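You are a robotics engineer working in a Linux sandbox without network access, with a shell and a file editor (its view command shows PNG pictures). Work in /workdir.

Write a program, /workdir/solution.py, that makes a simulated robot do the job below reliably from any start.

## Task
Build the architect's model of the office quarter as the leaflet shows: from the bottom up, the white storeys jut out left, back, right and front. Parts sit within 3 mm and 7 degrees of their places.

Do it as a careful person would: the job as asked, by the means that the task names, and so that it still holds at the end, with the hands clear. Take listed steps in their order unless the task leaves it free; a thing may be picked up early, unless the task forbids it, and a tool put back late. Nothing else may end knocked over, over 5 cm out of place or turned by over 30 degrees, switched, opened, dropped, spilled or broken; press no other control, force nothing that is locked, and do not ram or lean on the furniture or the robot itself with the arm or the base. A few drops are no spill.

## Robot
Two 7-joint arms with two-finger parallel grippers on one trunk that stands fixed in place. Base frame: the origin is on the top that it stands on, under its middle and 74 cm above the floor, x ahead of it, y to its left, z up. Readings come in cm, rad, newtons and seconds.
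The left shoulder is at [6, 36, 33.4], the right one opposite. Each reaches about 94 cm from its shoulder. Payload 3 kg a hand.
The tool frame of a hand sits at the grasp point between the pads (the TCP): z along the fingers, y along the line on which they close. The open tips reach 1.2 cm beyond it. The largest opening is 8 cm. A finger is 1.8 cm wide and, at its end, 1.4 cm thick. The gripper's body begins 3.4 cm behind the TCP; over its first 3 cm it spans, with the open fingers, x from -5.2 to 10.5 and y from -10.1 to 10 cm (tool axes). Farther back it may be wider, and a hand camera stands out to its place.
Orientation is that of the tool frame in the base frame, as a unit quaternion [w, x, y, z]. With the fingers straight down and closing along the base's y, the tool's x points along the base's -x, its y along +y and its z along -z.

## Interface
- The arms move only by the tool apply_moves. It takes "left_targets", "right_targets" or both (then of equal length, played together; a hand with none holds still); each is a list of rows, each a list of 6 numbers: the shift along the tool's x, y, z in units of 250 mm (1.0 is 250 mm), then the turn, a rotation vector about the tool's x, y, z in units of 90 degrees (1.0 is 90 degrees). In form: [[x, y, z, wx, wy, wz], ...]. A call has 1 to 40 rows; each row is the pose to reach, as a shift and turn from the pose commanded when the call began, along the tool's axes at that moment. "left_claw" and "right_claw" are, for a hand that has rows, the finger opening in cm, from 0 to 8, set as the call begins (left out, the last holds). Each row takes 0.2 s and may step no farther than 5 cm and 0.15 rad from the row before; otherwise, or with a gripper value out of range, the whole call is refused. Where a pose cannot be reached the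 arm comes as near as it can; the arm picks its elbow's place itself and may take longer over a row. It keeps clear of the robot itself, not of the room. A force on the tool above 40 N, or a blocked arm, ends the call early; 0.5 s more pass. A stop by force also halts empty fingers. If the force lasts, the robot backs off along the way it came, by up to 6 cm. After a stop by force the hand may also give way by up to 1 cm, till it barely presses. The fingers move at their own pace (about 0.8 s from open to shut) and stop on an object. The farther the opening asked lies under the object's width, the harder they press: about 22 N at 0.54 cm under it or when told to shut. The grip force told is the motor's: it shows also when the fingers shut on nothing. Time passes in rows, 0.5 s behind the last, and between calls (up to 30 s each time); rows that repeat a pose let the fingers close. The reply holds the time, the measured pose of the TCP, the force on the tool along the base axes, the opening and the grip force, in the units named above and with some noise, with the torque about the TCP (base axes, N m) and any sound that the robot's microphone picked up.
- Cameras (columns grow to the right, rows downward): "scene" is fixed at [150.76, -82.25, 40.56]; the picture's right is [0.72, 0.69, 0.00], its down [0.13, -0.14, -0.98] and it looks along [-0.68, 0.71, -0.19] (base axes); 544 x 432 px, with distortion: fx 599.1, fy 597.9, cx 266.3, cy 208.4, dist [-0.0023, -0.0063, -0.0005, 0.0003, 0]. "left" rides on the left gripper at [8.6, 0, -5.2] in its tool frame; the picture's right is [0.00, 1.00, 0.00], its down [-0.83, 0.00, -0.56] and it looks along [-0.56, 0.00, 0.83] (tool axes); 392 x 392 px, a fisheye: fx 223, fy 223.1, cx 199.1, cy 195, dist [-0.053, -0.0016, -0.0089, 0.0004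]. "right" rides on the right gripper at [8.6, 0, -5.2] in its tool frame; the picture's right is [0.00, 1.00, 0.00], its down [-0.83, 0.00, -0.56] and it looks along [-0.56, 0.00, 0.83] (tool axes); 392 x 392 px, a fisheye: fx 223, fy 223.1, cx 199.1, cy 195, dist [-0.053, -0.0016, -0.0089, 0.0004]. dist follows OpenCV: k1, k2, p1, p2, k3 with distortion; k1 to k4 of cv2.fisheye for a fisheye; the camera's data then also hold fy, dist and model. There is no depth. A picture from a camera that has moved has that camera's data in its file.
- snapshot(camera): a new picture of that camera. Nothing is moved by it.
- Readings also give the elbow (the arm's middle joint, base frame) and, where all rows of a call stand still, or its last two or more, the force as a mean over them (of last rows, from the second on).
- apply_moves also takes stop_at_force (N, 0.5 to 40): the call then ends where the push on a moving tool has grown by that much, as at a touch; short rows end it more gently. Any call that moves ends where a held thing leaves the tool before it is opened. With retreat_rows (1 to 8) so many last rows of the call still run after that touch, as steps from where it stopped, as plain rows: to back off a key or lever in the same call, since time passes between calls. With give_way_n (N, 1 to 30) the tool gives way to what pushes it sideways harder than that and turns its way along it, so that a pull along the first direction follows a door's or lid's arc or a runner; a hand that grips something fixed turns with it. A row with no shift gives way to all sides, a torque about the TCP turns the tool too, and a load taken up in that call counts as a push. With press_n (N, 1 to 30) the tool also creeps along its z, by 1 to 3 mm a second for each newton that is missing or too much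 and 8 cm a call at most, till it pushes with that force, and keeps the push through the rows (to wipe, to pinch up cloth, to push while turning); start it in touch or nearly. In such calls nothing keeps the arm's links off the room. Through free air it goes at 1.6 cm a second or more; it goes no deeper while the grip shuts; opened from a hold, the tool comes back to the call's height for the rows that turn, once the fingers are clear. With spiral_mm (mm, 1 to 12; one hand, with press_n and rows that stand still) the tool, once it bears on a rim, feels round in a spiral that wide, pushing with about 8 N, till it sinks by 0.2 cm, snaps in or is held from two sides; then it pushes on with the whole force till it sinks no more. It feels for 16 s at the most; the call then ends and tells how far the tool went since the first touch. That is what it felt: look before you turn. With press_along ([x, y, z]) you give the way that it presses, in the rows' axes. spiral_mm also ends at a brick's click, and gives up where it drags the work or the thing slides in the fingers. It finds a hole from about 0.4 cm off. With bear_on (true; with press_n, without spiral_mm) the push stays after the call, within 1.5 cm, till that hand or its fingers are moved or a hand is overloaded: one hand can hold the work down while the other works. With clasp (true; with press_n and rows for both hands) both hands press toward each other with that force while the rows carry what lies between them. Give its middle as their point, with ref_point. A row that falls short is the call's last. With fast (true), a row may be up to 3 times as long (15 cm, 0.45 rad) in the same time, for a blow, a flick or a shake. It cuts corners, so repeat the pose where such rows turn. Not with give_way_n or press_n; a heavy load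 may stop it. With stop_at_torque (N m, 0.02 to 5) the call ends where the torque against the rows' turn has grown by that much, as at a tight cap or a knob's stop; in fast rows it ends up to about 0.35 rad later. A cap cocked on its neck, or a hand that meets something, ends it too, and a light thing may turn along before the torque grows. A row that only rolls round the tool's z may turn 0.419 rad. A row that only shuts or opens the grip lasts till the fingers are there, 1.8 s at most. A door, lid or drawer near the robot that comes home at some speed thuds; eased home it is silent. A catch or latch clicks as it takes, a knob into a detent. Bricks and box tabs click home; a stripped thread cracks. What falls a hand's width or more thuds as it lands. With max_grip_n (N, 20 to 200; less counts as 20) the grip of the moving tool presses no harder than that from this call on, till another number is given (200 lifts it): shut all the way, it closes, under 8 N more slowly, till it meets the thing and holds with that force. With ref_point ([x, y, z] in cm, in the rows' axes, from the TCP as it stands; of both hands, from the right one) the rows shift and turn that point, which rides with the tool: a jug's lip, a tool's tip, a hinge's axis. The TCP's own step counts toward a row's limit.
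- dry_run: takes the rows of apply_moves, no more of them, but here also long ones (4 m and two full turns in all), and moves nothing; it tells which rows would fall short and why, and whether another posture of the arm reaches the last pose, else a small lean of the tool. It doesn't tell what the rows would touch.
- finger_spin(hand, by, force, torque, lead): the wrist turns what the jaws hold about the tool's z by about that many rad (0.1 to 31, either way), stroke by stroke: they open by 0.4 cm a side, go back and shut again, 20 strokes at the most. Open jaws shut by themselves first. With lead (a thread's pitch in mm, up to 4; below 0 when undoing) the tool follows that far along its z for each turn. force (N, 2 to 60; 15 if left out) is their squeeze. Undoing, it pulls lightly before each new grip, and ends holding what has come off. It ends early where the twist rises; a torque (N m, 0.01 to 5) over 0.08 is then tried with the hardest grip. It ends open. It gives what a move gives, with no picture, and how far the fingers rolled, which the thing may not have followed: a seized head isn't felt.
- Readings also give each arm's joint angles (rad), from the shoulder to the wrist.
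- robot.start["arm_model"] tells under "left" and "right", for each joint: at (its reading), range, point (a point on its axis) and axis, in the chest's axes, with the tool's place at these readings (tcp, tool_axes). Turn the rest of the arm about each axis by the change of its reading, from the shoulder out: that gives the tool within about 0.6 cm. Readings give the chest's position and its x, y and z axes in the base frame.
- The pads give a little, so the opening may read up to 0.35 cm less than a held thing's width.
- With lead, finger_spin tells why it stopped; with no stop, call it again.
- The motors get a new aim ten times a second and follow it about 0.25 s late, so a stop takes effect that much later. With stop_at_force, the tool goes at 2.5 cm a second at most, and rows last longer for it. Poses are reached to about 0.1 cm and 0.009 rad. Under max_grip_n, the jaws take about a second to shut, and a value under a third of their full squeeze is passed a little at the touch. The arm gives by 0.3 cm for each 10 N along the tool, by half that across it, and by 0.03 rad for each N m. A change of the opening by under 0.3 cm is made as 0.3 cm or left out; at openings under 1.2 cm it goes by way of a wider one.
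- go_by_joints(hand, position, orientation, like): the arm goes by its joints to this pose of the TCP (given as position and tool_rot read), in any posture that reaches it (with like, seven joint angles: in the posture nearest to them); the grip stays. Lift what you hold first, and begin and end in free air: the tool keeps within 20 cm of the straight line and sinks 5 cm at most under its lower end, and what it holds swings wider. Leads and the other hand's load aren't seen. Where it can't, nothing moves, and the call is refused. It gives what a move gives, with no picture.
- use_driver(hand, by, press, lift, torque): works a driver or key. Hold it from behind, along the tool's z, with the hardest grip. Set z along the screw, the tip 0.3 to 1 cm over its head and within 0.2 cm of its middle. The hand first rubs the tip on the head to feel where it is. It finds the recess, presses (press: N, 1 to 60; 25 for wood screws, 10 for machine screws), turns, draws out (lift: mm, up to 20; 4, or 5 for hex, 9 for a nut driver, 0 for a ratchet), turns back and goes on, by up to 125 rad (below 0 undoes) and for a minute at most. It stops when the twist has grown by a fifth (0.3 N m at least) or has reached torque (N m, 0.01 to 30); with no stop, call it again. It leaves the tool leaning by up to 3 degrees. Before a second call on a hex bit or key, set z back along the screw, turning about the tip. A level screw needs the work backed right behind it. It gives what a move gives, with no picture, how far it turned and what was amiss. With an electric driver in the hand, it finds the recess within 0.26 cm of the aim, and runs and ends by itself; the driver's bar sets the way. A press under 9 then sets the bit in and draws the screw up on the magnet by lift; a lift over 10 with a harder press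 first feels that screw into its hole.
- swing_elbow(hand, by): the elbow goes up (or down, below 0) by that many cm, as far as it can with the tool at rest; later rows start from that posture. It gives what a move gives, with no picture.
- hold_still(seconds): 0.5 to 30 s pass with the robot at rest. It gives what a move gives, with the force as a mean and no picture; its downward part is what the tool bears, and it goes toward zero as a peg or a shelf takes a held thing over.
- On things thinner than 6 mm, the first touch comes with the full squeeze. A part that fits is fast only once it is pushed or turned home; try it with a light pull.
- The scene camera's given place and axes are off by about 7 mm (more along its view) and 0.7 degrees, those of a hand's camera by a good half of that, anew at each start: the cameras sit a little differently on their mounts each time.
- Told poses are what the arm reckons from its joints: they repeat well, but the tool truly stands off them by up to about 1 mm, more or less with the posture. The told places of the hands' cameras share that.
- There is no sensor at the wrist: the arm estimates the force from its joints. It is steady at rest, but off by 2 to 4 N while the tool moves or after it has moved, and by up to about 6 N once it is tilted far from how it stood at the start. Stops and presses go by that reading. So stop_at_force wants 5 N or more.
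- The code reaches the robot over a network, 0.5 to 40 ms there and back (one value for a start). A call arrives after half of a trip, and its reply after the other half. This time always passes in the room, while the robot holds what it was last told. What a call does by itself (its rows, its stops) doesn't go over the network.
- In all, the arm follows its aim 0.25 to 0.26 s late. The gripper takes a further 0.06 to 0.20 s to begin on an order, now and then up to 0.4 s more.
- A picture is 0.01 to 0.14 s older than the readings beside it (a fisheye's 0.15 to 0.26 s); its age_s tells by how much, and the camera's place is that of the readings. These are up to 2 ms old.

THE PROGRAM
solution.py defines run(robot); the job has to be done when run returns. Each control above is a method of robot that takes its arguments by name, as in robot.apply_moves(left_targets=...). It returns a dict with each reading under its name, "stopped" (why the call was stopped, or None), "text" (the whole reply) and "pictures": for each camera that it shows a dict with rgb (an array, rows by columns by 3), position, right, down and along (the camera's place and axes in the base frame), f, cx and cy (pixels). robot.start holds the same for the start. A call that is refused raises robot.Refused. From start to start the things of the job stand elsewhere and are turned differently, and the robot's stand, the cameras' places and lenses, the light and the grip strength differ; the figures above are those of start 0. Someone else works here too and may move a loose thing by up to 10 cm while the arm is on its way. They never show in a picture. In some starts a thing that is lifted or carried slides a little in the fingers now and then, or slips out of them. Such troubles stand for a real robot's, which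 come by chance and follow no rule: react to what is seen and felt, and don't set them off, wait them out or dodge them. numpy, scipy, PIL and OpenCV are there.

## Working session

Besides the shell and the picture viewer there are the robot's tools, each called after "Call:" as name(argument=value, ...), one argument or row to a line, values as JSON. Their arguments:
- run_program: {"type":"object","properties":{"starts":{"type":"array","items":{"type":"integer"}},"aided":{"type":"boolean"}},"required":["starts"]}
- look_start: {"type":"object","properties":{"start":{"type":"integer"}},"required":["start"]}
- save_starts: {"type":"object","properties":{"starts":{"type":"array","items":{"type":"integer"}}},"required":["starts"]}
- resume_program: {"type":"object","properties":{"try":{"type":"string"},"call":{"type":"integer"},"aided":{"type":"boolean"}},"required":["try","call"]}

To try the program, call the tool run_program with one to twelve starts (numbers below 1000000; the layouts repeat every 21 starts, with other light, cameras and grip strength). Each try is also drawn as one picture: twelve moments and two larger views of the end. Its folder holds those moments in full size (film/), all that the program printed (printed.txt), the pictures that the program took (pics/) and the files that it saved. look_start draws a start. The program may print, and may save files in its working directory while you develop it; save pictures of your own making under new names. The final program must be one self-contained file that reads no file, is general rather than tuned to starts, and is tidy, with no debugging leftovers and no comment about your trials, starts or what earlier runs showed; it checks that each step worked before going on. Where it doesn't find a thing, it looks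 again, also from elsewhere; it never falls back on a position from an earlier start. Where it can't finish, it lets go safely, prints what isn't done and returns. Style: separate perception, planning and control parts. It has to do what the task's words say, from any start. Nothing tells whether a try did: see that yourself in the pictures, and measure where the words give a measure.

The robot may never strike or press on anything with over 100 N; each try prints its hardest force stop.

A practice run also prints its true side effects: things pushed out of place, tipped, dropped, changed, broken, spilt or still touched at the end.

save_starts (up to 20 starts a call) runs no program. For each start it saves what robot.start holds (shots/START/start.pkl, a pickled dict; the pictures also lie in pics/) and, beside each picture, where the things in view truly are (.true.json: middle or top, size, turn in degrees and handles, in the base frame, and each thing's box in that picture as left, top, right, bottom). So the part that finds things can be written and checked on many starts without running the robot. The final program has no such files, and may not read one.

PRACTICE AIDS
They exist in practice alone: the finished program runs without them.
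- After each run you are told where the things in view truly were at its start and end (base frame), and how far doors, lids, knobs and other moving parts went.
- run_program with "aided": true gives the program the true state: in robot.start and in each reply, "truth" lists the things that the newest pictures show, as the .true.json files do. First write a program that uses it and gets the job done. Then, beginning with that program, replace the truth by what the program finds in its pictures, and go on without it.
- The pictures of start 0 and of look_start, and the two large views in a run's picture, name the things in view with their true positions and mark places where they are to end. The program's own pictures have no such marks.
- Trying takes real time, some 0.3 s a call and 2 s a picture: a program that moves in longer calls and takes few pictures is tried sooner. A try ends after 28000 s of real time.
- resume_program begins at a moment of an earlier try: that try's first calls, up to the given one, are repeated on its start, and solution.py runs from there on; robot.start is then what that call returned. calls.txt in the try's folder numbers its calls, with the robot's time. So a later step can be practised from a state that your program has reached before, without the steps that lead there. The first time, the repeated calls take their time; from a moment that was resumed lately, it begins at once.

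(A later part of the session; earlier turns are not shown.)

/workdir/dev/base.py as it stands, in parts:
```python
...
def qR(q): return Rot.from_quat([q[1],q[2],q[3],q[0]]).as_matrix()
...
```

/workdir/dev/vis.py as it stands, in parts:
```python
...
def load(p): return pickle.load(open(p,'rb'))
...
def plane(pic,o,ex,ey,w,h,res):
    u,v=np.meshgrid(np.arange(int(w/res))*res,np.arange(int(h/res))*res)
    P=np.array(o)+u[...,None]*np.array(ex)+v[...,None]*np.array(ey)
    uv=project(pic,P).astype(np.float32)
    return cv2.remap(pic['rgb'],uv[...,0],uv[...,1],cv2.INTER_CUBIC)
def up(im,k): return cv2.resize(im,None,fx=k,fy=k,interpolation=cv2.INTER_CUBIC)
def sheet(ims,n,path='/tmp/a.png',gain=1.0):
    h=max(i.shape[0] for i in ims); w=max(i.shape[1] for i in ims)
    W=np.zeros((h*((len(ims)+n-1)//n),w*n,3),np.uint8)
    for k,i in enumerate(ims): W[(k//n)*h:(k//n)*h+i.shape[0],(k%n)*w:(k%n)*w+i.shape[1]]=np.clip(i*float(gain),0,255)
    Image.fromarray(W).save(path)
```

View /tmp/a.png

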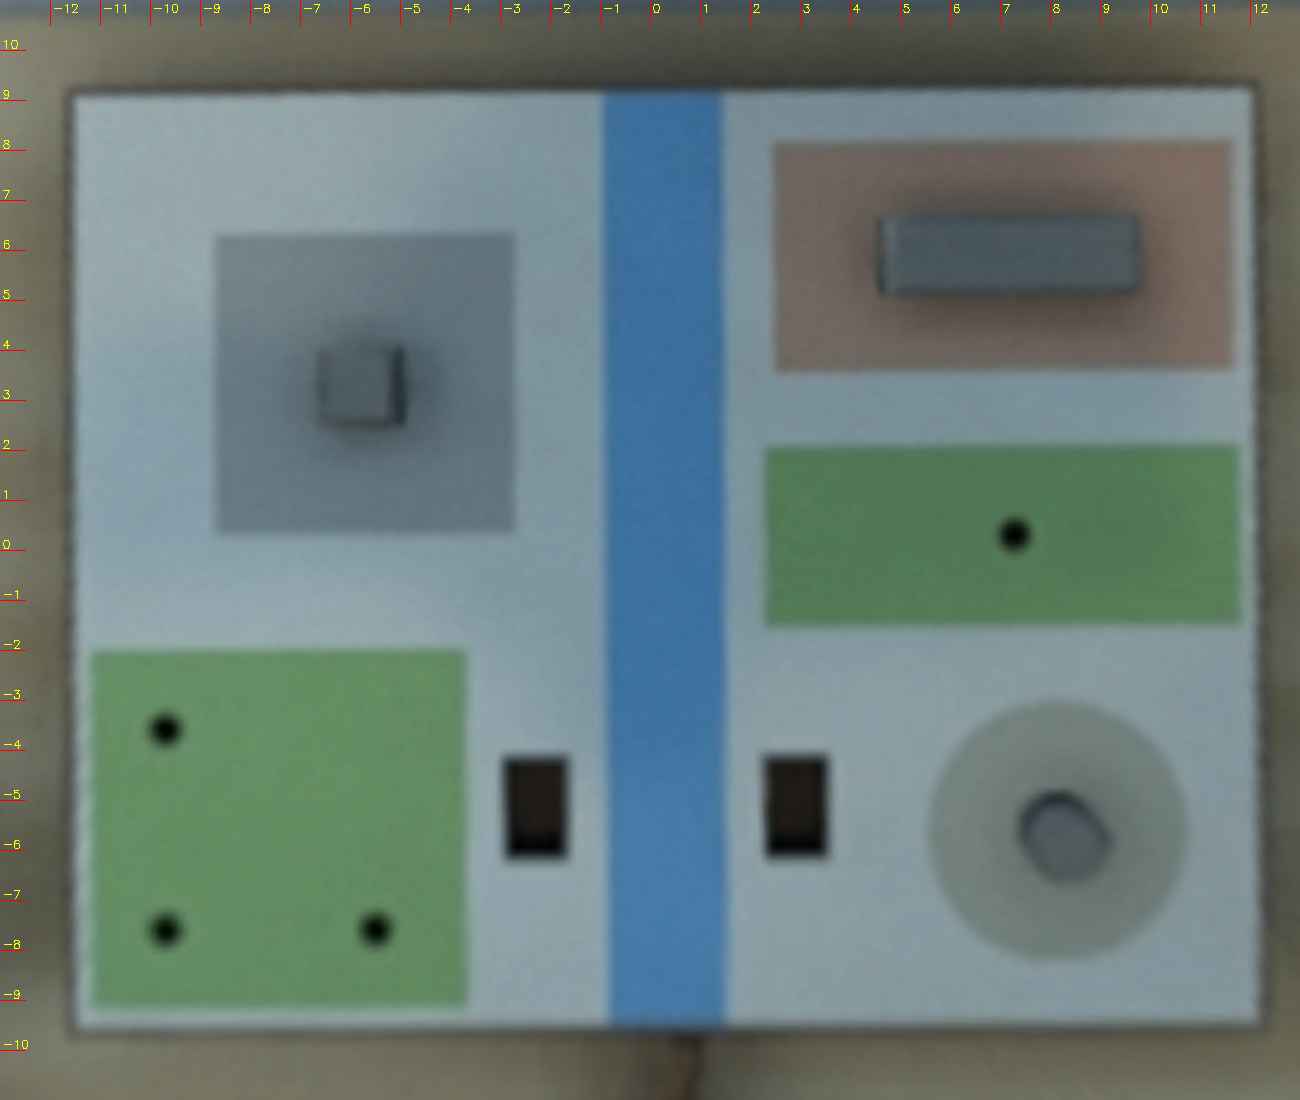

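```bash
mkdir -p /workdir/src; cd /workdir
cat > src/1_geometry.py <<'EOF'
"""Builds the architect's model of the office quarter with two arms.

Lengths are in cm, poses are 4x4 matrices in the robot's base frame. The file has six parts:
geometry, the kit (shapes and the leaflet's steps), perception, planning, control and the job.
"""
import itertools
from collections import namedtuple

import cv2
import numpy as np
from scipy.spatial import ConvexHull
from scipy.spatial.transform import Rotation

# ======================================================================================
# Geometry
# ======================================================================================

EX, EY, EZ = np.eye(3)


def unit(v):
    v = np.asarray(v, float)
    return v / (np.linalg.norm(v, axis=-1, keepdims=True) + 1e-12)


def turn(axis, degrees):
    return Rotation.from_rotvec(unit(axis) * np.radians(degrees)).as_matrix()


def pose(position=(0, 0, 0), rotation=np.eye(3)):
    result = np.eye(4)
    result[:3, :3], result[:3, 3] = rotation, position
    return result


def inverse(frame):
    return pose(-frame[:3, :3].T @ frame[:3, 3], frame[:3, :3].T)


def transform(frame, points):
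    return np.asarray(points, float) @ frame[:3, :3].T + frame[:3, 3]


def shifted(frame, shift):
    return pose(frame[:3, 3] + shift, frame[:3, :3])


def twisted(frame, twist, centre):
    """The frame shifted by twist[:3] and turned about centre by the rotation vector twist[3:]."""
    rotation = Rotation.from_rotvec(twist[3:]).as_matrix()
    return pose(centre + twist[:3] + rotation @ (frame[:3, 3] - centre), rotation @ frame[:3, :3])


def twist_between(start, end, point=(0, 0, 0)):
    """Shift of a point that rides with the frame, and the frame's rotation vector."""
    spin = Rotation.from_matrix(end[:3, :3] @ start[:3, :3].T).as_rotvec()
    return np.r_[transform(end, point) - transform(start, point), spin]


def degrees_between(a, b):
    return np.degrees(np.arccos(np.clip(np.sum(unit(a) * unit(b), axis=-1), -1, 1)))


def rotation_onto(a, b):
    """The smallest rotation that takes direction a to direction b."""
    axis = np.cross(a, b)
    if np.linalg.norm(axis) < 1e-9:
        axis = np.cross(a, EX if abs(a[0]) < 0.9 else EY)
    return turn(axis, degrees_between(a, b))


class Solid:
    """A convex body, as the half spaces normals . p + offsets <= 0."""

    def __init__(self, corners, planes=None):
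        self.corners = np.asarray(corners, float)
        if planes is None:
            planes = np.unique(ConvexHull(self.corners).equations.round(5), axis=0)
        self.normals, self.offsets = planes[:, :3], planes[:, 3]
        self.centre = (self.corners.min(0) + self.corners.max(0)) / 2
        self.radius = np.linalg.norm(self.corners - self.centre, axis=1).max()

    @classmethod
    def box(cls, low, high):
        planes = np.c_[np.r_[np.eye(3), -np.eye(3)], np.r_[-np.asarray(high, float), low]]
        return cls(list(itertools.product(*zip(low, high))), planes)

    @classmethod
    def lathe(cls, profile, sides=16):
        angles = np.arange(sides) * 2 * np.pi / sides
        return cls([(r * np.cos(a), r * np.sin(a), z) for r, z in profile for a in angles])

    def placed(self, frame):
        normals = self.normals @ frame[:3, :3].T
        return Solid(transform(frame, self.corners), np.c_[normals, self.offsets - normals @ frame[:3, 3]])

    def distance(self, points):
        """A lower bound of each point's distance from the body, negative inside."""
        return (points @ self.normals.T + self.offsets).max(-1)

    def hides(self, eye, points, shrink=0.04):
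        """Which of the points the body hides from the eye."""
        rays = points - eye
        along = np.clip(rays @ (self.centre - eye) / np.sum(rays * rays, 1), 0, 1)
        hidden = np.linalg.norm(eye + along[:, None] * rays - self.centre, axis=1) < self.radius
        if hidden.any():
            rate = rays[hidden] @ self.normals.T
            rate[np.abs(rate) < 1e-9] = 1e-9
            crossing = -(self.normals @ eye + self.offsets + shrink) / rate
            enter = np.where(rate < 0, crossing, 0).max(1).clip(0)
            leave = np.where(rate > 0, crossing, 1).min(1).clip(None, 1)
            hidden[hidden] = enter < leave
        return hidden


EOF
python3 -c "
import sys; sys.path.insert(0,'dev')
from vis import *
from base import *
ims=[]
def side(n,k,ax,off,h):
    d=load(f'runs/007_start39/{n}_{k}.pkl'); st=d['state']; p=np.array(st[h+'_position']); R=qR(st[h+'_tool_rot'])
    res=0.0125
    im=plane(d['pic'],p-R[:,1]*3.2-R[:,2]*3.5-off*R[:,0],R[:,1],R[:,2],6.4,7.4,res)
    im=np.clip(im*1.3,0,255).astype(np.uint8)
    for i in np.arange(-3,3.1,.5):
        x=int((i+3.2)/res); cv2.line(im,(x,0),(x,12 if i%1 else 24),(255,0,0),1)
    for i in np.arange(-3,4,.5):
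        y=int((i+3.5)/res); cv2.line(im,(0,y),(12 if i%1 else 24,y),(255,0,0),1)
    return im
sheet([side('spire',0,1,0,'right'),side('model tree',0,1,0,'right'),side('dome',0,1,0,'left'),side('footbridge',0,1,3.4,'left'),side('round hall',0,1,2.0,'left'),side('jutting storey',0,1,3.8,'right'),side('wing floor',0,1,4.5,'left'),side('tower top',0,1,1.7,'right')],4)
"
```

```text
(no output)
```

View /tmp/a.png

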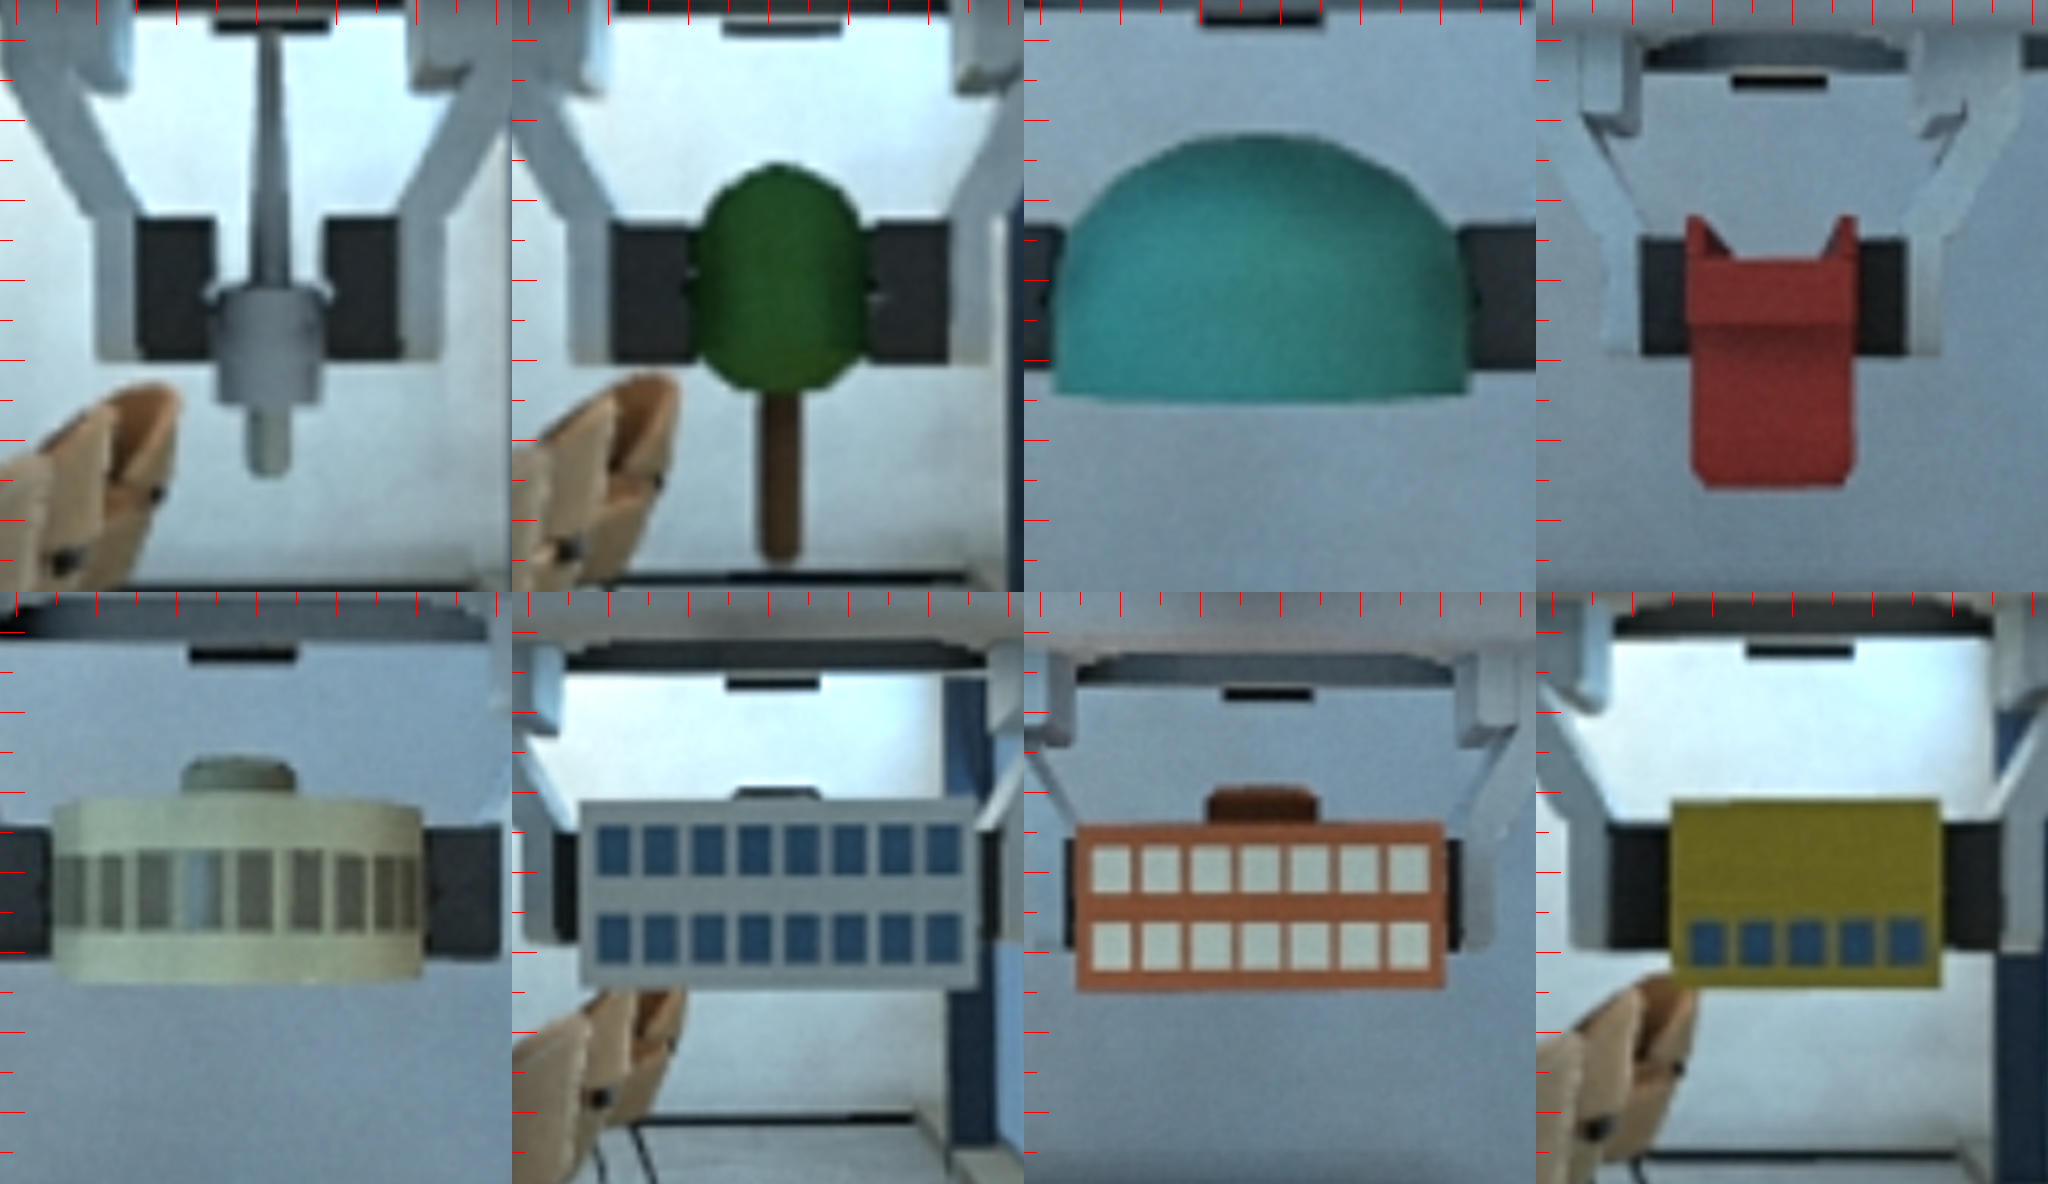

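```bash
cd /workdir; cat > src/2_kit.py <<'EOF'
# ======================================================================================
# The kit: shapes of the parts and the leaflet's steps
# ======================================================================================

# Paints as (brightness, warmth, greenness) against the plinth's grey, see colour_tones().
PAINTS = {
    "grey": (0.0, 0.0, 0.0), "river": (-0.33, -0.55, 0.05), "lawn": (-0.27, 0.12, 0.35),
    "plot": (-0.25, 0.0, 0.0), "clay": (-0.2, 0.28, -0.05), "sand": (-0.2, 0.1, 0.04),
    "hole": (-1.8, 0.15, 0.0), "walnut": (-1.2, 0.35, -0.03), "board": (-0.2, 0.33, 0.05),
    "rack": (-0.5, 0.5, 0.0), "paper": (-0.1, 0.15, 0.0), "white": (0.0, 0.0, 0.0),
    "glass": (-0.8, -0.35, 0.03), "slate": (-0.95, -0.05, -0.03), "lit": (-0.5, 0.4, 0.15),
    "orange": (-0.65, 0.8, -0.15), "pane": (-0.2, 0.1, 0.0), "navy": (-0.9, -0.65, -0.15),
    "cream": (-0.15, 0.2, 0.08), "teal": (-0.65, -0.5, 0.45), "red": (-1.05, 0.8, -0.45),
    "green": (-0.8, 0.1, 0.55), "leaf": (-0.95, 0.2, 0.65), "yellow": (-0.6, 1.0, 0.5),
    "bark": (-0.9, 0.45, -0.03), "steel": (-0.3, 0.0, 0.0),
}
PAINT_INDEX = {name: index for index, name in enumerate(PAINTS)}
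UNKNOWN_PAINT = -1

# A place to pinch a part. For a round part closing is None: any direction across its axis.
Grip = namedtuple("Grip", "point closing width cost")


class Shape:
    """A rigid thing: convex solids, edges and outlines to look for, painted spots and grips.

    Each edge sample holds, for the two faces that meet there, the normal, the paint and a vector
    across the face to its next feature.
    """

    def __init__(self, name, symmetry=1, spacing=0.4):
        self.name, self.symmetry, self.spacing = name, symmetry, spacing
        self.solids, self.outlines, self.grips = [], [], []
        self.edge_rows, self.spot_rows = [], []

    @property
    def is_round(self):
        return self.symmetry == 0

    def along(self, start, end, margin=0.25):
        length = np.linalg.norm(np.subtract(end, start))
        count = max(1, int(round((length - 2 * margin) / self.spacing)))
        steps = (margin + (np.arange(count) + 0.5) / count * (length - 2 * margin)) / length
        return np.asarray(start) + steps[:, None] * np.subtract(end, start)

    def add_edge(self, points, tangent, normals, across, paints, weight=1.0):
        paints = [PAINT_INDEX[paint] for paint in paints]
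        self.edge_rows += [(point, tangent, normals, across, paints, weight) for point in points]

    def add_spots(self, points, normal, paint):
        self.spot_rows += [(point, normal, PAINT_INDEX[paint]) for point in points]

    def add_box(self, low, high, paint, top=None, rim=None, plain=(0, 1, 2)):
        """A box. Its sides are plain for a width of rim only; faces across the plain axes get spots."""
        low, high = np.array(low, float), np.array(high, float)
        self.solids.append(Solid.box(low, high))
        size, axes = high - low, np.eye(3)

        def paint_of(axis, side):
            return top if top and axis == 2 and side > 0 else paint

        for (a, b), side_a, side_b in itertools.product([(0, 1), (0, 2), (1, 2)], (-1, 1), (-1, 1)):
            run = 3 - a - b
            start = low.copy()
            start[a], start[b] = (low, high)[side_a > 0][a], (low, high)[side_b > 0][b]
            across = [-side_b * axes[b] * (rim if rim and a < 2 else size[b]),
                      -side_a * axes[a] * (rim if rim and b < 2 else size[a])]
            self.add_edge(self.along(start, start + axes[run] * size[run], min(0.25, size[run] / 4)), axes[run],
                          [side_a * axes[a], side_b * axes[b]], across, [paint_of(a, side_a), paint_of(b, side_b)])
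        for axis, side in itertools.product(plain, (-1, 1)):
            shares = [(np.arange(n) + 0.5) / n for n in np.clip(np.round(size / 1.1), 1, 6)]
            shares[axis] = [float(side > 0)]
            self.add_spots(low + size * list(itertools.product(*shares)), side * axes[axis], paint_of(axis, side))

    def add_round(self, profile, paint, weight=1.0, sides=32):
        """A convex body of revolution about z, from (radius, height) pairs."""
        self.solids.append(Solid.lathe(profile))
        self.outlines.append((Solid.lathe(profile, sides).corners, PAINT_INDEX[paint], weight))
        closed = [(0, profile[0][1])] + list(profile) + [(0, profile[-1][1])]
        for (r0, z0), (r1, z1) in zip(closed, closed[1:]):
            radius = (r0 + r1) / 2 if z0 != z1 else 0.7 * max(r0, r1)
            count = int(round(2 * np.pi * radius * np.hypot(r1 - r0, z1 - z0) / 0.35))
            for angle in np.arange(min(count, 20)) * 2 * np.pi / max(1, min(count, 20)):
                out = np.array([np.cos(angle), np.sin(angle), 0])
                self.add_spots([out * radius + EZ * (z0 + z1) / 2], unit(out * (z1 - z0) + EZ * (r0 - r1)), paint)

    def ring(self, centre, radius):
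        count = max(8, int(round(2 * np.pi * radius / self.spacing)))
        for angle in np.arange(count) * 2 * np.pi / count:
            out = np.array([np.cos(angle), np.sin(angle), 0])
            yield np.asarray(centre) + radius * out, out, np.cross(EZ, out)

    def add_disc(self, centre, radius, paint, ground, normal=EZ):
        for point, out, tangent in self.ring(centre, radius):
            self.add_edge([point], tangent, [normal, normal], [-2 * radius * out, out], [paint, ground])

    def add_panel(self, centre, half_a, half_b, paint, ground, ends=True):
        """A painted rectangle that faces along half_a x half_b."""
        centre, half_a, half_b = (np.array(v, float) for v in (centre, half_a, half_b))
        normal = unit(np.cross(half_a, half_b))
        for run, out in [(half_a, half_b), (half_a, -half_b), (half_b, half_a), (half_b, -half_a)][:4 if ends else 2]:
            points = self.along(centre + out - run, centre + out + run, min(0.25, np.linalg.norm(run) / 2))
            self.add_edge(points, unit(run), [normal, normal], [-2 * out, unit(out)], [paint, ground])

    def add_windows(self, low, high, rows, paint, wall):
        """Bands of windows round the four sides of a box."""
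        middle, half = np.add(low, high) / 2, np.subtract(high, low) / 2
        for (z0, z1), out in itertools.product(rows, (EX, EY, -EX, -EY)):
            run = np.cross(EZ, out)
            centre = middle + out * half + EZ * ((z0 + z1) / 2 - middle[2])
            self.add_panel(centre, run * (half - 0.2), EZ * (z1 - z0) / 2, paint, wall)

    def add_stud(self, centre, half, paint, weight=0.5):
        """A chamfered stud; half is its radius, or its half length and half width."""
        layers = [(0, 0), (0, STUD_HEIGHT - 0.18), (0.18, STUD_HEIGHT)]
        if np.isscalar(half):
            corners = Solid.lathe([(half - inset, z) for inset, z in layers]).corners
        else:
            corners = np.array([(sx * (half[0] - inset), sy * (half[1] - inset), z)
                                for inset, z in layers for sx in (-1, 1) for sy in (-1, 1)])
        self.solids.append(Solid(corners + centre))
        self.outlines.append((corners + centre, PAINT_INDEX[paint], weight))

    def add_socket(self, half, paint):
        if np.isscalar(half):
            self.add_disc((0, 0, 0), half, paint, paint, -EZ)
        else:
            self.add_panel((0, 0, 0), EY * half[1], EX * half[0], paint, paint)

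    def buried(self, points, depth):
        return np.any([solid.distance(points) < -depth for solid in self.solids], axis=0)

    def finish(self):
        """Packs the samples into arrays, without those at the joints between solids."""
        columns = [np.array(column) for column in zip(*self.edge_rows)] or \
            [np.zeros((0,) + size, kind) for size, kind in
             [((3,), float), ((3,), float), ((2, 3), float), ((2, 3), float), ((2,), int), ((), float)]]
        points, _, normals, across = columns[:4]
        joint = np.zeros(len(points), bool)
        for face in range(2):
            joint |= self.buried(points + 0.05 * normals[:, face] + 0.05 * unit(across[:, face]), 0.01)
        self.edge_points, self.edge_tangents, self.edge_normals, self.edge_across, self.edge_paints, \
            self.edge_weights = (column[~joint] for column in columns)
        points, normals, paints = (np.array(column) for column in zip(*self.spot_rows))
        free = ~self.buried(points + 0.05 * normals, 0.0)
        self.spot_points, self.spot_normals, self.spot_paints = points[free], normals[free], paints[free]
        self.corners = np.vstack([solid.corners for solid in self.solids])
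        self.centre = (self.corners.min(0) + self.corners.max(0)) / 2
        self.radius = np.linalg.norm(self.corners - self.centre, axis=1).max()
        return self


STUD_HEIGHT = 0.7
STUD, LONG_STUD = (0.75, 0.75), (2.5, 0.75)
BOARD_TOP, PLINTH_TOP = 0.9, 1.8
TOWER_SITE, WING_SITE, HALL_SITE, BRIDGE_SITE = (-6.0, 3.5), (6.8, 6.0), (7.8, -5.4), (0.0, -5.0)
TREE_SITES = [(7.0, 0.5), (-10.0, -3.4), (-10.0, -7.4), (-5.8, -7.4)]
PEG_RADIUS, HOLE_RADIUS = 0.27, 0.33


def make_block(name, low, high, paint, symmetry, stud=None, socket=STUD, windows=(), glass=None):
    shape = Shape(name, symmetry)
    rim = 0.28 if windows else None
    shape.add_box(low, high, paint, rim=rim, plain=(2,) if windows else (0, 1, 2))
    shape.add_windows(low, high, windows, glass, paint)
    shape.add_socket(np.add(socket, 0.07), paint)
    if stud:
        shape.add_stud((0, 0, high[2]), stud, paint)
    return shape


def make_storey():
    shape = make_block("storey", (-2.5, -2.5, 0), (5.1, 2.5, 2.4), "white", 1, STUD, STUD,
                       [(0.28, 0.92), (1.4, 2.05)], "glass")
    return shape.finish()


def make_lobby():
    shape = make_block("lobby block", (-2.8, -2.8, 0), (2.8, 2.8, 2.2), "slate", 4, STUD, STUD, [(0.3, 1.9)], "lit")
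    return shape.finish()


def make_garden():
    shape = make_block("roof garden", (-2.5, -2.5, 0), (2.5, 2.5, 1.6), "green", 4, STUD)
    return shape.finish()


def make_top():
    shape = Shape("tower top", 4, 0.3)
    low, high = (-1.7, -1.7, 0), (1.7, 1.7, 2.4)
    shape.add_box(low, high, "yellow", plain=(2,))
    shape.add_windows(low, high, [(0.27, 0.85)], "glass", "yellow")
    shape.add_socket(np.add(STUD, 0.07), "yellow")
    shape.add_disc((0, 0, 2.4), HOLE_RADIUS, "yellow", "yellow")
    for out in (EX, EY, -EX, -EY):
        shape.add_spots([1.7 * out + 1.6 * EZ + s * np.cross(EZ, out) for s in (-1, 0, 1)], out, "yellow")
    return shape.finish()


def make_wing():
    shape = make_block("wing floor", (-4.5, -2.2, 0), (4.5, 2.2, 2.0), "orange", 2, LONG_STUD, LONG_STUD,
                       [(0.25, 0.82), (1.18, 1.75)], "pane")
    return shape.finish()


def make_roof():
    shape = make_block("solar roof", (-4.5, -2.2, 0), (4.5, 2.2, 1.5), "navy", 2, None, LONG_STUD)
    return shape.finish()


def make_hall():
    shape = Shape("round hall", 0)
    shape.add_round([(2.5, 0), (2.5, 2.2)], "cream")
    shape.add_stud((0, 0, 2.2), 0.75, "cream")
    shape.add_socket(0.82, "cream")
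    return shape.finish()


def make_dome():
    shape = Shape("dome", 0)
    shape.add_round([(2.5, 0), (2.5, 0.9), (2.3, 1.7), (1.76, 2.4), (0.95, 2.85), (0.05, 3.0)], "teal")
    shape.add_socket(0.82, "teal")
    return shape.finish()


def make_bridge():
    shape = Shape("footbridge", 2, 0.3)
    shape.add_box((-3.6, -1, 2.0), (3.6, 1, 2.8), "red")
    for side in (-1, 1):
        shape.add_box((side * 2.6 - 0.6, -1, 0), (side * 2.6 + 0.6, 1, 2.0), "red")
        shape.add_box((-3.6, side * 0.9 - 0.1, 2.8), (3.6, side * 0.9 + 0.1, 3.3), "red")
    return shape.finish()


def make_tree():
    shape = Shape("tree", 0, 0.25)
    shape.add_round([(0.55, 2.2), (1.0, 2.55), (1.13, 3.2), (1.13, 3.7), (1.0, 4.28), (0.62, 4.76), (0.05, 5.0)], "leaf")
    shape.add_round([(0.17, 0), (PEG_RADIUS, 0.12), (PEG_RADIUS, 2.2)], "bark")
    return shape.finish()


def make_spire():
    shape = Shape("spire", 0, 0.25)
    shape.add_round([(0.7, 0.9), (0.7, 2.3)], "steel")
    shape.add_round([(0.17, 0), (PEG_RADIUS, 0.12), (PEG_RADIUS, 0.9)], "steel")
    shape.add_round([(PEG_RADIUS, 2.3), (0.14, 5.6)], "steel")
    return shape.finish()


def make_plinth():
    shape = Shape("plinth", 1, 0.7)
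    shape.solids.append(Solid.box((-12, -9.5, 0), (12, 9.5, PLINTH_TOP)))

    def paint(x, y, half_x, half_y, name, ground="grey", ends=True):
        shape.add_panel((x, y, PLINTH_TOP), EY * half_y, -EX * half_x, name, ground, ends)
        spots = [(x + a * half_x, y + b * half_y, PLINTH_TOP) for a in (-0.7, 0.7) for b in (-0.7, -0.2, 0.2, 0.7)]
        shape.add_spots(spots, EZ, name)

    shape.add_panel((0, 0, PLINTH_TOP), EX * 11.85, EY * 9.35, "grey", "walnut")
    paint(0, 0, 1.2, 9.35, "river", ends=False)
    paint(*TOWER_SITE, 3.0, 3.0, "plot")
    paint(*WING_SITE, 4.6, 2.3, "clay")
    paint(6.75, 0.5, 4.75, 1.8, "lawn")
    paint(-7.75, -5.4, 3.75, 3.6, "lawn")
    for side in (-1, 1):
        shape.add_panel((2.6 * side, BRIDGE_SITE[1], PLINTH_TOP), EX * 0.66, EY * 1.06, "hole", "grey")
    shape.add_disc((*HALL_SITE, PLINTH_TOP), 2.6, "sand", "grey")
    for site in TREE_SITES:
        shape.add_disc((*site, PLINTH_TOP), HOLE_RADIUS, "hole", "lawn")
    shape.add_spots([(x, y, PLINTH_TOP) for x, y in [(-10.5, 8), (-6, 8), (-2, 8), (-10.5, 3), (-2, 3), (-10.5, -0.5),
                                                     (-2.5, -1), (-2.5, -8), (3, -8), (3.5, -2.5), (11, -8.5)]], EZ, "grey")
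    for site, half in [(TOWER_SITE, STUD), (WING_SITE, LONG_STUD), (HALL_SITE, 0.75)]:
        shape.add_stud((*site, PLINTH_TOP), half, "plot", 0.2)
    return shape.finish()


PLINTH, WING, ROOF, HALL, DOME = make_plinth(), make_wing(), make_roof(), make_hall(), make_dome()
BRIDGE, TREE, LOBBY, STOREY = make_bridge(), make_tree(), make_lobby(), make_storey()
GARDEN, TOP, SPIRE = make_garden(), make_top(), make_spire()


EOF
cat > src/3_perception.py <<'EOF'
# ======================================================================================
# Perception
# ======================================================================================

# The hand camera as built, in the tool frame; its columns are right, down and along.
CAMERA_MOUNT = pose((8.6, 0, -5.2), turn(EY, -34.25) @ turn(EZ, 90))
TONE_AXES = np.array([[1 / 3, 1 / 3, 1 / 3], [0.5, 0, -0.5], [-0.5, 1, -0.5]], np.float32)
PAINT_TONES = np.array(list(PAINTS.values()))
PAINT_SPREADS = np.c_[np.full(len(PAINTS), 0.5),
                      0.13 + 0.15 * np.hypot(PAINT_TONES[:, 1], PAINT_TONES[:, 2]),
                      0.04 + 0.2 * np.hypot(PAINT_TONES[:, 1], PAINT_TONES[:, 2])]


def colour_tones(rgb):
    """Brightness, warmth and greenness on a log scale, where a change of light is only a shift."""
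    return np.log(np.asarray(rgb, np.float32) + 8) @ TONE_AXES.T


def paint_match(tones, paints):
    """How well tones agree with paints, from 0 to 1."""
    return np.exp(-0.5 * np.sum(((tones - PAINT_TONES[paints]) / PAINT_SPREADS[paints]) ** 2, -1))


def finger_solids(opening, margin=0.0):
    """The two fingers in the tool frame, each as pad, slanted shank and root."""
    solids = []
    for side in (-1, 1):
        def layer(z, inner, outer, half):
            return [(x * (half + margin), side * (opening / 2 + y), z)
                    for x in (-1, 1) for y in (inner, outer + margin)]
        solids.append(Solid(layer(1.22 + margin, 0, 1.42, 0.9) + layer(-0.6 - margin, 0, 1.5, 0.92)))
        solids.append(Solid(layer(-0.5, 0.9 - margin, 1.5, 0.95) + layer(-2.2, 1.3 - margin, 2.62, 1.05)))
        solids.append(Solid(layer(-2.1, 1.0 - margin, 2.62, 1.05) + layer(-3.5, 1.0 - margin, 2.62, 1.05)))
    return solids


class Camera:
    """What is learned about a hand's camera: its true seat on the mount and its white."""

    def __init__(self):
        self.correction = np.eye(4)
        self.white = None


class View:
    """One picture of a hand camera, with its lens and the hand's own outline."""

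    def __init__(self, picture, camera, tool, opening):
        self.camera, self.tool = camera, tool
        self.rgb = cv2.GaussianBlur(picture["rgb"].astype(np.float32), (0, 0), 0.6)
        self.raw_tones = colour_tones(cv2.GaussianBlur(self.rgb, (0, 0), 0.5))
        self.focal = np.array([picture["f"], picture["fy"]])
        self.middle = np.array([picture["cx"], picture["cy"]])
        self.distortion = np.asarray(picture["dist"], float)
        axes = Rotation.from_matrix(np.c_[picture["right"], picture["down"], picture["along"]]).as_matrix()
        self.told = pose(picture["position"], axes)
        own = finger_solids(opening, 0.12) + [Solid.box((-2.6, -10.3, -10), (2.6, 10.3, -3.25))]
        self.blockers = [solid.placed(tool) for solid in own]
        if camera.white is None:
            pixels = self.raw_tones[40:250, 60:330].reshape(-1, 3)
            camera.white = np.median(pixels[pixels[:, 0] > np.percentile(pixels[:, 0], 80)], axis=0)

    @property
    def frame(self):
        return self.told @ self.camera.correction

    @property
    def eye(self):
        return self.frame[:3, 3]

    def project(self, points):
        frame = self.frame
        local = (points - frame[:3, 3]) @ frame[:3, :3]
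        off_axis = np.hypot(local[..., 0], local[..., 1]) + 1e-9
        angle = np.arctan2(off_axis, local[..., 2]).clip(0, 1.3)
        square, k = angle * angle, self.distortion
        bent = angle * (1 + square * (k[0] + square * (k[1] + square * (k[2] + square * k[3]))))
        return self.middle + self.focal * local[..., :2] * (bent / off_axis)[..., None]

    def covers(self, pixels, margin=4):
        size = np.array(self.rgb.shape[1::-1]) - 1
        inside = np.all((pixels > margin) & (pixels < size - margin), axis=-1)
        return inside & (np.linalg.norm((pixels - self.middle) / self.focal, axis=-1) < 0.96 - margin / self.focal[0])

    def sees(self, points, solids=()):
        seen = self.covers(self.project(points))
        if seen.any():
            eye, middle = self.eye, points.mean(0)
            spread, ray = np.linalg.norm(points - middle, axis=1).max(), middle - eye
            solids = [*self.blockers, *solids]
            offsets = np.array([solid.centre for solid in solids]) - eye
            aside = np.linalg.norm(offsets - np.clip(offsets @ ray / (ray @ ray), 0, 1)[:, None] * ray, axis=1)
            for solid, gap in zip(solids, aside):
                if gap < solid.radius + spread:
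                    seen &= ~solid.hides(eye, points)
        return seen

    @staticmethod
    def sample(image, pixels):
        pixels = pixels.astype(np.float32)
        return cv2.remap(image, pixels[..., 0], pixels[..., 1], cv2.INTER_LINEAR, borderMode=cv2.BORDER_REPLICATE)

    def tones(self, pixels):
        return self.sample(self.raw_tones, pixels) - self.camera.white


def outline_samples(shape, eye):
    """Samples along the outlines of a shape's rounded solids, as seen from an eye in its frame."""
    rows = []
    for corners, paint, weight in shape.outlines:
        middle = corners.mean(0)
        ahead = unit(middle - eye)
        basis = rotation_onto(EZ, ahead)
        local = (corners - eye) @ basis
        flat = (local[:, :2] / local[:, 2:] * np.linalg.norm(middle - eye)).astype(np.float32)
        loop = cv2.convexHull(flat, returnPoints=False)[:, 0]
        loop = np.r_[loop, loop[0]]
        arc = np.r_[0, np.cumsum(np.linalg.norm(np.diff(flat[loop], axis=0), axis=1))]
        count = max(6, int(arc[-1] / shape.spacing))
        at = (np.arange(count) + 0.5) * arc[-1] / count
        points, before, after = (np.stack([np.interp((at + step) % arc[-1], arc, corners[loop, axis])
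                                           for axis in range(3)], 1) for step in (0, -0.06, 0.06))
        tangents = unit(after - before)
        inward = unit(np.cross(tangents, points - eye))
        inward *= 2 * np.sum(inward * (middle - points), 1, keepdims=True)
        free = ~shape.buried(points - 0.06 * unit(inward), 0.0)
        paints = np.tile([paint, UNKNOWN_PAINT], (count, 1))
        rows.append([column[free] for column in
                     (points, tangents, np.stack([inward, inward], 1), paints, np.full(count, weight))])
    return rows


def edge_samples(shape, eye):
    """Points, tangents, face vectors, paints and weights of the edges that face an eye in the shape's frame."""
    facing = np.einsum("nfk,nk->nf", shape.edge_normals, eye - shape.edge_points) > 0
    paints = np.where(facing, shape.edge_paints, UNKNOWN_PAINT)
    shown = facing.any(1)
    rows = [[column[shown] for column in
             (shape.edge_points, shape.edge_tangents, shape.edge_across, paints, shape.edge_weights)]]
    columns = [np.concatenate(column) for column in zip(*rows, *outline_samples(shape, eye))]
    lifted = columns[0] + 0.05 * unit(eye - columns[0])
    clear = ~np.any([solid.hides(eye, lifted) for solid in shape.solids], axis=0)
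    return [column[clear] for column in columns]


# Edge samples matched in a picture: pixels per cm across the edge, how far off the edge was found
# (pixels), how clear it was (0 to 1) and how much the sample counts.
Matches = namedtuple("Matches", "points gradients offsets clarity weights")


def match_edges(shape, frame, view, solids, reach):
    """Looks across each visible edge of the shape, up to reach pixels, for the picture's edge."""
    points, tangents, across, paints, weights = edge_samples(shape, transform(inverse(frame), view.eye))
    points = transform(frame, points)
    seen = view.sees(points, solids) if len(points) else np.zeros(0, bool)
    if seen.sum() < 3:
        return None
    points, paints, weights = points[seen], paints[seen], weights[seen]
    tangents, across = tangents[seen] @ frame[:3, :3].T, across[seen] @ frame[:3, :3].T
    pixels = view.project(points)
    jacobian = (view.project(points[:, None] + 0.01 * np.eye(3)) - pixels[:, None]) / 0.01
    run = np.einsum("nk,nkp->np", tangents, jacobian)
    weights = weights * np.clip(np.linalg.norm(run, axis=1) * shape.spacing / 2.5, 0, 1)
    run = unit(run)
    normal = run[:, ::-1] * [1, -1]
    gradients = np.einsum("nkp,np->nk", jacobian, normal)
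    widths = np.einsum("nfk,nk->nf", across, gradients)
    known = paints != UNKNOWN_PAINT
    weights = weights * np.clip(np.where(known, np.abs(widths), 9).min(1) / 2 - 0.4, 0.15, 1)
    weights = weights * np.where(paints[:, 0] == paints[:, 1], 0.3, 1)

    steps = np.arange(-reach - 2, reach + 3)
    line = pixels[:, None] + steps[:, None] * normal[:, None]
    profile = sum(view.sample(view.rgb, line + shift * run[:, None]) for shift in (-1.0, 0.0, 1.0)) / 3
    slope = np.linalg.norm(profile[:, 2:] - profile[:, :-2], axis=2)
    contrast = slope / (0.03 * profile[:, 1:-1].sum(2) + 5)
    before, here, after = slope[:, :-2], slope[:, 1:-1], slope[:, 2:]
    clarity = (contrast ** 2 / (contrast ** 2 + 1))[:, 1:-1] * ((here >= before) & (here > after))
    tones = view.tones(line)
    for face in range(2):
        beside = np.where((widths[:, face] > 0)[:, None, None], tones[:, 4:], tones[:, :-4])
        beyond = np.where((widths[:, face] > 0)[:, None, None], tones[:, :-4], tones[:, 4:])
        inner, outer = (paint_match(side, paints[:, face, None]) for side in (beside, beyond))
        agreement = (0.15 + 0.85 * np.sqrt(inner)) * np.clip(1 + inner - outer, 0.3, 1)
        clarity = clarity * np.where(known[:, face, None], agreement, 1) ** (1 / known.sum(1))[:, None]
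    best = np.argmax(clarity * np.exp(-0.5 * (steps[2:-2] / (0.6 * reach)) ** 2), axis=1)
    rows = np.arange(len(best))
    before, here, after = before[rows, best], here[rows, best], after[rows, best]
    offsets = steps[2:-2][best] + np.clip(0.5 * (after - before) / (2 * here - before - after + 1e-6), -0.5, 0.5)
    return Matches(points, gradients, offsets, clarity[rows, best], weights)


def twist_rows(matches, centre):
    return np.c_[matches.gradients, np.cross(matches.points - centre, matches.gradients)]


def robust_weights(matches, residuals, scale):
    return matches.weights * matches.clarity / (1 + (residuals / scale) ** 2) ** 2 / (2 * scale) ** 2


def belief(shift, spin, axes=np.eye(3)):
    """The information matrix of a pose known to shift (cm) and spin (degrees), each per axis or for all."""
    basis = np.kron(np.eye(2), axes)
    spreads = np.r_[np.broadcast_to(shift, 3), np.radians(np.broadcast_to(spin, 3))]
    return basis @ np.diag(spreads ** -2.0) @ basis.T


Fit = namedtuple("Fit", "frame score edges colour seen information")


def judge(shape, frame, views, solids):
    """How much of the shape's edges and paints the views show at this pose, and how much they could."""
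    found = possible = painted = spots = 0.0
    for view in views:
        matches = match_edges(shape, frame, view, solids, 2)
        if matches is None:
            continue
        found += np.sum(matches.weights * matches.clarity * np.exp(-0.5 * (matches.offsets / 0.9) ** 2))
        possible += matches.weights.sum()
        eye = transform(inverse(frame), view.eye)
        facing = np.sum(shape.spot_normals * unit(eye - shape.spot_points), 1).clip(0)
        facing *= ~np.any([solid.hides(eye, shape.spot_points) for solid in shape.solids], axis=0)
        points = transform(frame, shape.spot_points)
        facing *= view.sees(points, solids)
        painted += facing @ paint_match(view.tones(view.project(points)[None])[0], shape.spot_paints) ** 0.5
        spots += facing.sum()
    edges, colour = found / (possible + 2), painted / (spots + 1e-6)
    return Fit(frame, edges * np.sqrt(colour), edges, colour, possible, None)


def fit(shape, frame, views, solids, prior, reaches=(6, 4, 3, 2, 2), expected=None):
    """Moves a shape's pose onto the edges in the views, held by a prior about the expected pose."""
    expected = frame if expected is None else expected
    information = prior
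    for reach in reaches:
        found = [m for m in (match_edges(shape, frame, view, solids, reach) for view in views) if m is not None]
        if not found:
            break
        matches = Matches(*(np.concatenate(column) for column in zip(*found)))
        centre = transform(frame, shape.centre)
        rows, pull = twist_rows(matches, centre), twist_between(frame, expected, shape.centre)
        twist = np.zeros(6)
        for scale in np.geomspace(reach, reach / 3.5, 4):
            weighted = rows.T * robust_weights(matches, matches.offsets - rows @ twist, scale)
            information = weighted @ rows + prior
            twist = np.linalg.solve(information, weighted @ matches.offsets + prior @ pull)
        frame = twisted(frame, twist, centre)
    return judge(shape, frame, views, solids)._replace(information=information)


def calibrate(plinth, views, solids):
    """Finds each camera's seat on its mount, and the plinth's pose, from views of the plinth.

    Each view may stand off by a little on its own, as the arm's told poses do.
    """
    cameras = list(dict.fromkeys(view.camera for view in views))
    size = 6 + 6 * len(cameras) + 3 * len(views)
    prior = np.diag(np.r_[np.diag(belief((5, 5, 0.1), (0.1, 0.1, 10))),
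                          np.tile(np.diag(belief(0.4, 0.5)), len(cameras)), np.full(3 * len(views), 0.04 ** -2)])
    total = np.zeros(size)
    for reach in (9, 7, 5, 3, 2, 2):
        found = []
        for index, view in enumerate(views):
            matches = match_edges(PLINTH, shifted(plinth, total[size - 3 * (index + 1):][:3]), view, solids, reach)
            if matches is None:
                continue
            rows = np.zeros((len(matches.points), size))
            rows[:, :6] = twist_rows(matches, plinth[:3, 3])
            first = 6 + 6 * cameras.index(view.camera)
            rows[:, first:first + 6] = -twist_rows(matches, view.eye) @ np.kron(np.eye(2), view.frame[:3, :3])
            rows[:, size - 3 * (index + 1):][:, :3] = matches.gradients
            found.append((*matches, rows))
        *columns, rows = (np.concatenate(column) for column in zip(*found))
        matches, step = Matches(*columns), np.zeros(size)
        for scale in np.geomspace(reach, reach / 3.5, 4):
            weighted = rows.T * robust_weights(matches, matches.offsets - rows @ step, scale)
            step = np.linalg.solve(weighted @ rows + prior, weighted @ matches.offsets - prior @ total)
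        total += step
        plinth = twisted(plinth, step[:6], plinth[:3, 3])
        for index, camera in enumerate(cameras):
            camera.correction = camera.correction @ twisted(np.eye(4), step[6 + 6 * index:][:6], np.zeros(3))
    return plinth, total, matches


EOF
cat > dev/build.sh <<'EOF'
#!/bin/bash
cd /workdir; cat src/[1-9]_*.py > dev/core.py
EOF
chmod +x dev/build.sh; dev/build.sh
cat > dev/data.py <<'EOF'
import sys,glob,os,time,pickle,numpy as np
sys.path.insert(0,'/workdir/dev')
from core import *
import vis
from base import qR
np.set_printoptions(precision=3,suppress=True,linewidth=170)
def mkview(f,cams,mode='cam'):
    d=vis.load(f); st=d['state']; p=d['pic']
    h=min(('left','right'),key=lambda h:abs(np.linalg.norm(p['position']-st[h+'_position'])-10.05))
    tool=pose(st[h+'_position'],qR(st[h+'_tool_rot']))
    v=View(p,cams[h],tool,st[h+'_opening']); v.name=os.path.basename(f)[:-4]; v.hand=h; v.truth=d.get('truth'); v.pic=p
    if mode=='tool': v.told=pose(tool[:3,3]+v.told[:3,:3]@CAMERA_MOUNT[:3,:3].T@CAMERA_MOUNT[:3,3],v.told[:3,:3])
    return v
def overlay(view,items,k=3,box=None,gain=1.2,solids=()):
    im=np.clip(vis.up(view.pic['rgb'],k)*gain,0,255).astype(np.uint8)
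    for shape,frame in items:
        m=match_edges(shape,frame,view,solids,2)
        if m is None: continue
        for p,c,o,w in zip(view.project(m.points),m.clarity,m.offsets,m.weights):
            col=(0,255,0) if c>.3 and abs(o)<.7 else (255,255,0) if c>.3 else (255,0,0)
            cv2.circle(im,tuple(np.round(((p+.5)*k-.5)*4).astype(int)),5 if w>.4 else 2,col,-1,cv2.LINE_AA,2)
    if box is not None:
        c=view.project(np.array([box[0]]))[0]; r=box[1]
        x0,y0=(np.clip(c-r,0,392-2*r)*k).astype(int); im=im[y0:y0+2*r*k,x0:x0+2*r*k]
    return im
EOF
cat > dev/t_cal.py <<'EOF'
from data import *
for s in (0,7,8,10,15,16):
  for mode in ('cam','tool'):
    cams={'left':Camera(),'right':Camera()}
    V=[mkview(f,cams,mode) for f in sorted(glob.glob(f'/workdir/runs/008_start{s}/*_cal*.pkl'))+sorted(glob.glob(f'/workdir/runs/008_start{s}/*_over.pkl'))+sorted(glob.glob(f'/workdir/runs/008_start{s}/*_grid[01].pkl'))]
    t=[t for t in V[0].truth if t['name']=='site plinth'][0]
    P=pose(t['centre'][:2]+[.9],turn(EZ,t['yaw'])); t0=time.time()
    P,tot,m=calibrate(P,V,[])
    g=m.clarity>.4; off=tot[18:].reshape(-1,3)[::-1]
    print(s,mode,'%.1fs'%(time.time()-t0),tot[:3],np.degrees(tot[3:6]),'L',tot[6:9],np.degrees(tot[9:12]),'R',tot[12:15],np.degrees(tot[15:18]),'mad %.3f'%np.median(abs(m.offsets[g])),'off',off.std(0))
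    if s==0 and mode=='cam': vis.sheet([overlay(V[0],[(PLINTH,shifted(P,off[0]))]),overlay(V[5],[(PLINTH,shifted(P,off[5]))])],2)
EOF
cd dev; python3 t_cal.py
```

```text
0 cam 0.6s [-0.015  0.027  0.02 ] [-0.025  0.025 -0.032] L [-0.198 -0.085 -0.187] [ 0.191 -0.157  0.197] R [ 0.097 -0.14   0.058] [0.446 0.399 0.059] mad 0.172 off [0.018 0.027 0.014]
0 tool 0.6s [ 0.032 -0.05  -0.   ] [-0.027  0.027 -0.051] L [-0.169 -0.126 -0.19 ] [ 0.24  -0.184  0.22 ] R [ 0.084 -0.153  0.013] [0.457 0.418 0.077] mad 0.164 off [0.009 0.024 0.011]
7 cam 0.6s [ 0.085 -0.019  0.015] [ 0.022  0.021 -0.143] L [0.169 0.371 0.244] [-0.023 -0.154  0.45 ] R [-0.275 -0.169  0.015] [-0.493  0.121  0.056] mad 0.165 off [0.019 0.021 0.011]
7 tool 0.6s [0.018 0.025 0.008] [ 0.025  0.029 -0.046] L [0.154 0.34  0.231] [-0.031 -0.097  0.349] R [-0.27  -0.201 -0.057] [-0.498  0.165 -0.013] mad 0.165 off [0.012 0.016 0.011]
8 cam 0.7s [-0.082 -0.024 -0.02 ] [-0.064  0.015 -0.191] L [-0.275 -0.109  0.093] [-0.311  0.483 -0.176] R [ 0.443 -0.094 -0.469] [0.068 0.217 0.395] mad 0.160 off [0.014 0.023 0.013]
8 tool 0.7s [-0.006  0.026 -0.026] [-0.053  0.02  -0.242] L [-0.289 -0.15   0.072] [-0.278  0.464 -0.159] R [ 0.426 -0.121 -0.529] [0.056 0.193 0.489] mad 0.162 off [0.022 0.018 0.012]
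10 cam 0.6s [ 0.071 -0.077 -0.04 ] [ 0.04  -0.034 -0.335] L [-0.026 -0.433 -0.212] [-0.387 -0.057 -0.024] R [-0.03   0.393 -0.422] [0.147 0.121 0.321] mad 0.194 off [0.043 0.016 0.012]
10 tool 0.7s [-0.03  -0.095 -0.027] [ 0.043 -0.016 -0.2  ] L [-0.032 -0.427 -0.234] [-0.362 -0.008 -0.163] R [-0.029  0.404 -0.518] [0.229 0.12  0.194] mad 0.178 off [0.01  0.013 0.008]
15 cam 0.7s [ 0.1    0.032 -0.006] [ 0.007 -0.131 -0.31 ] L [ 0.33   0.14  -0.089] [ 0.113 -0.101 -0.349] R [ 0.232 -0.066  0.059] [0.577 0.06  0.223] mad 0.173 off [0.028 0.024 0.01 ]
15 tool 0.7s [ 0.069 -0.041  0.008] [ 0.008 -0.13  -0.261] L [ 0.334  0.097 -0.124] [ 0.08  -0.044 -0.399] R [ 0.23  -0.072 -0.024] [0.598 0.056 0.181] mad 0.173 off [0.024 0.02  0.01 ]
16 cam 0.6s [ 0.035 -0.015  0.021] [-0.016  0.061 -0.162] L [ 0.17  -0.007  0.255] [-0.304  0.114  0.204] R [ 0.016  0.058 -0.045] [-0.076 -0.12  -0.453] mad 0.174 off [0.011 0.02  0.013]
16 tool 0.6s [-0.017  0.057  0.016] [-0.008  0.066 -0.048] L [ 0.159 -0.034  0.246] [-0.285  0.13   0.075] R [ 0.003  0.042 -0.114] [-0.047 -0.053 -0.548] mad 0.180 off [0.024 0.026 0.014]
```

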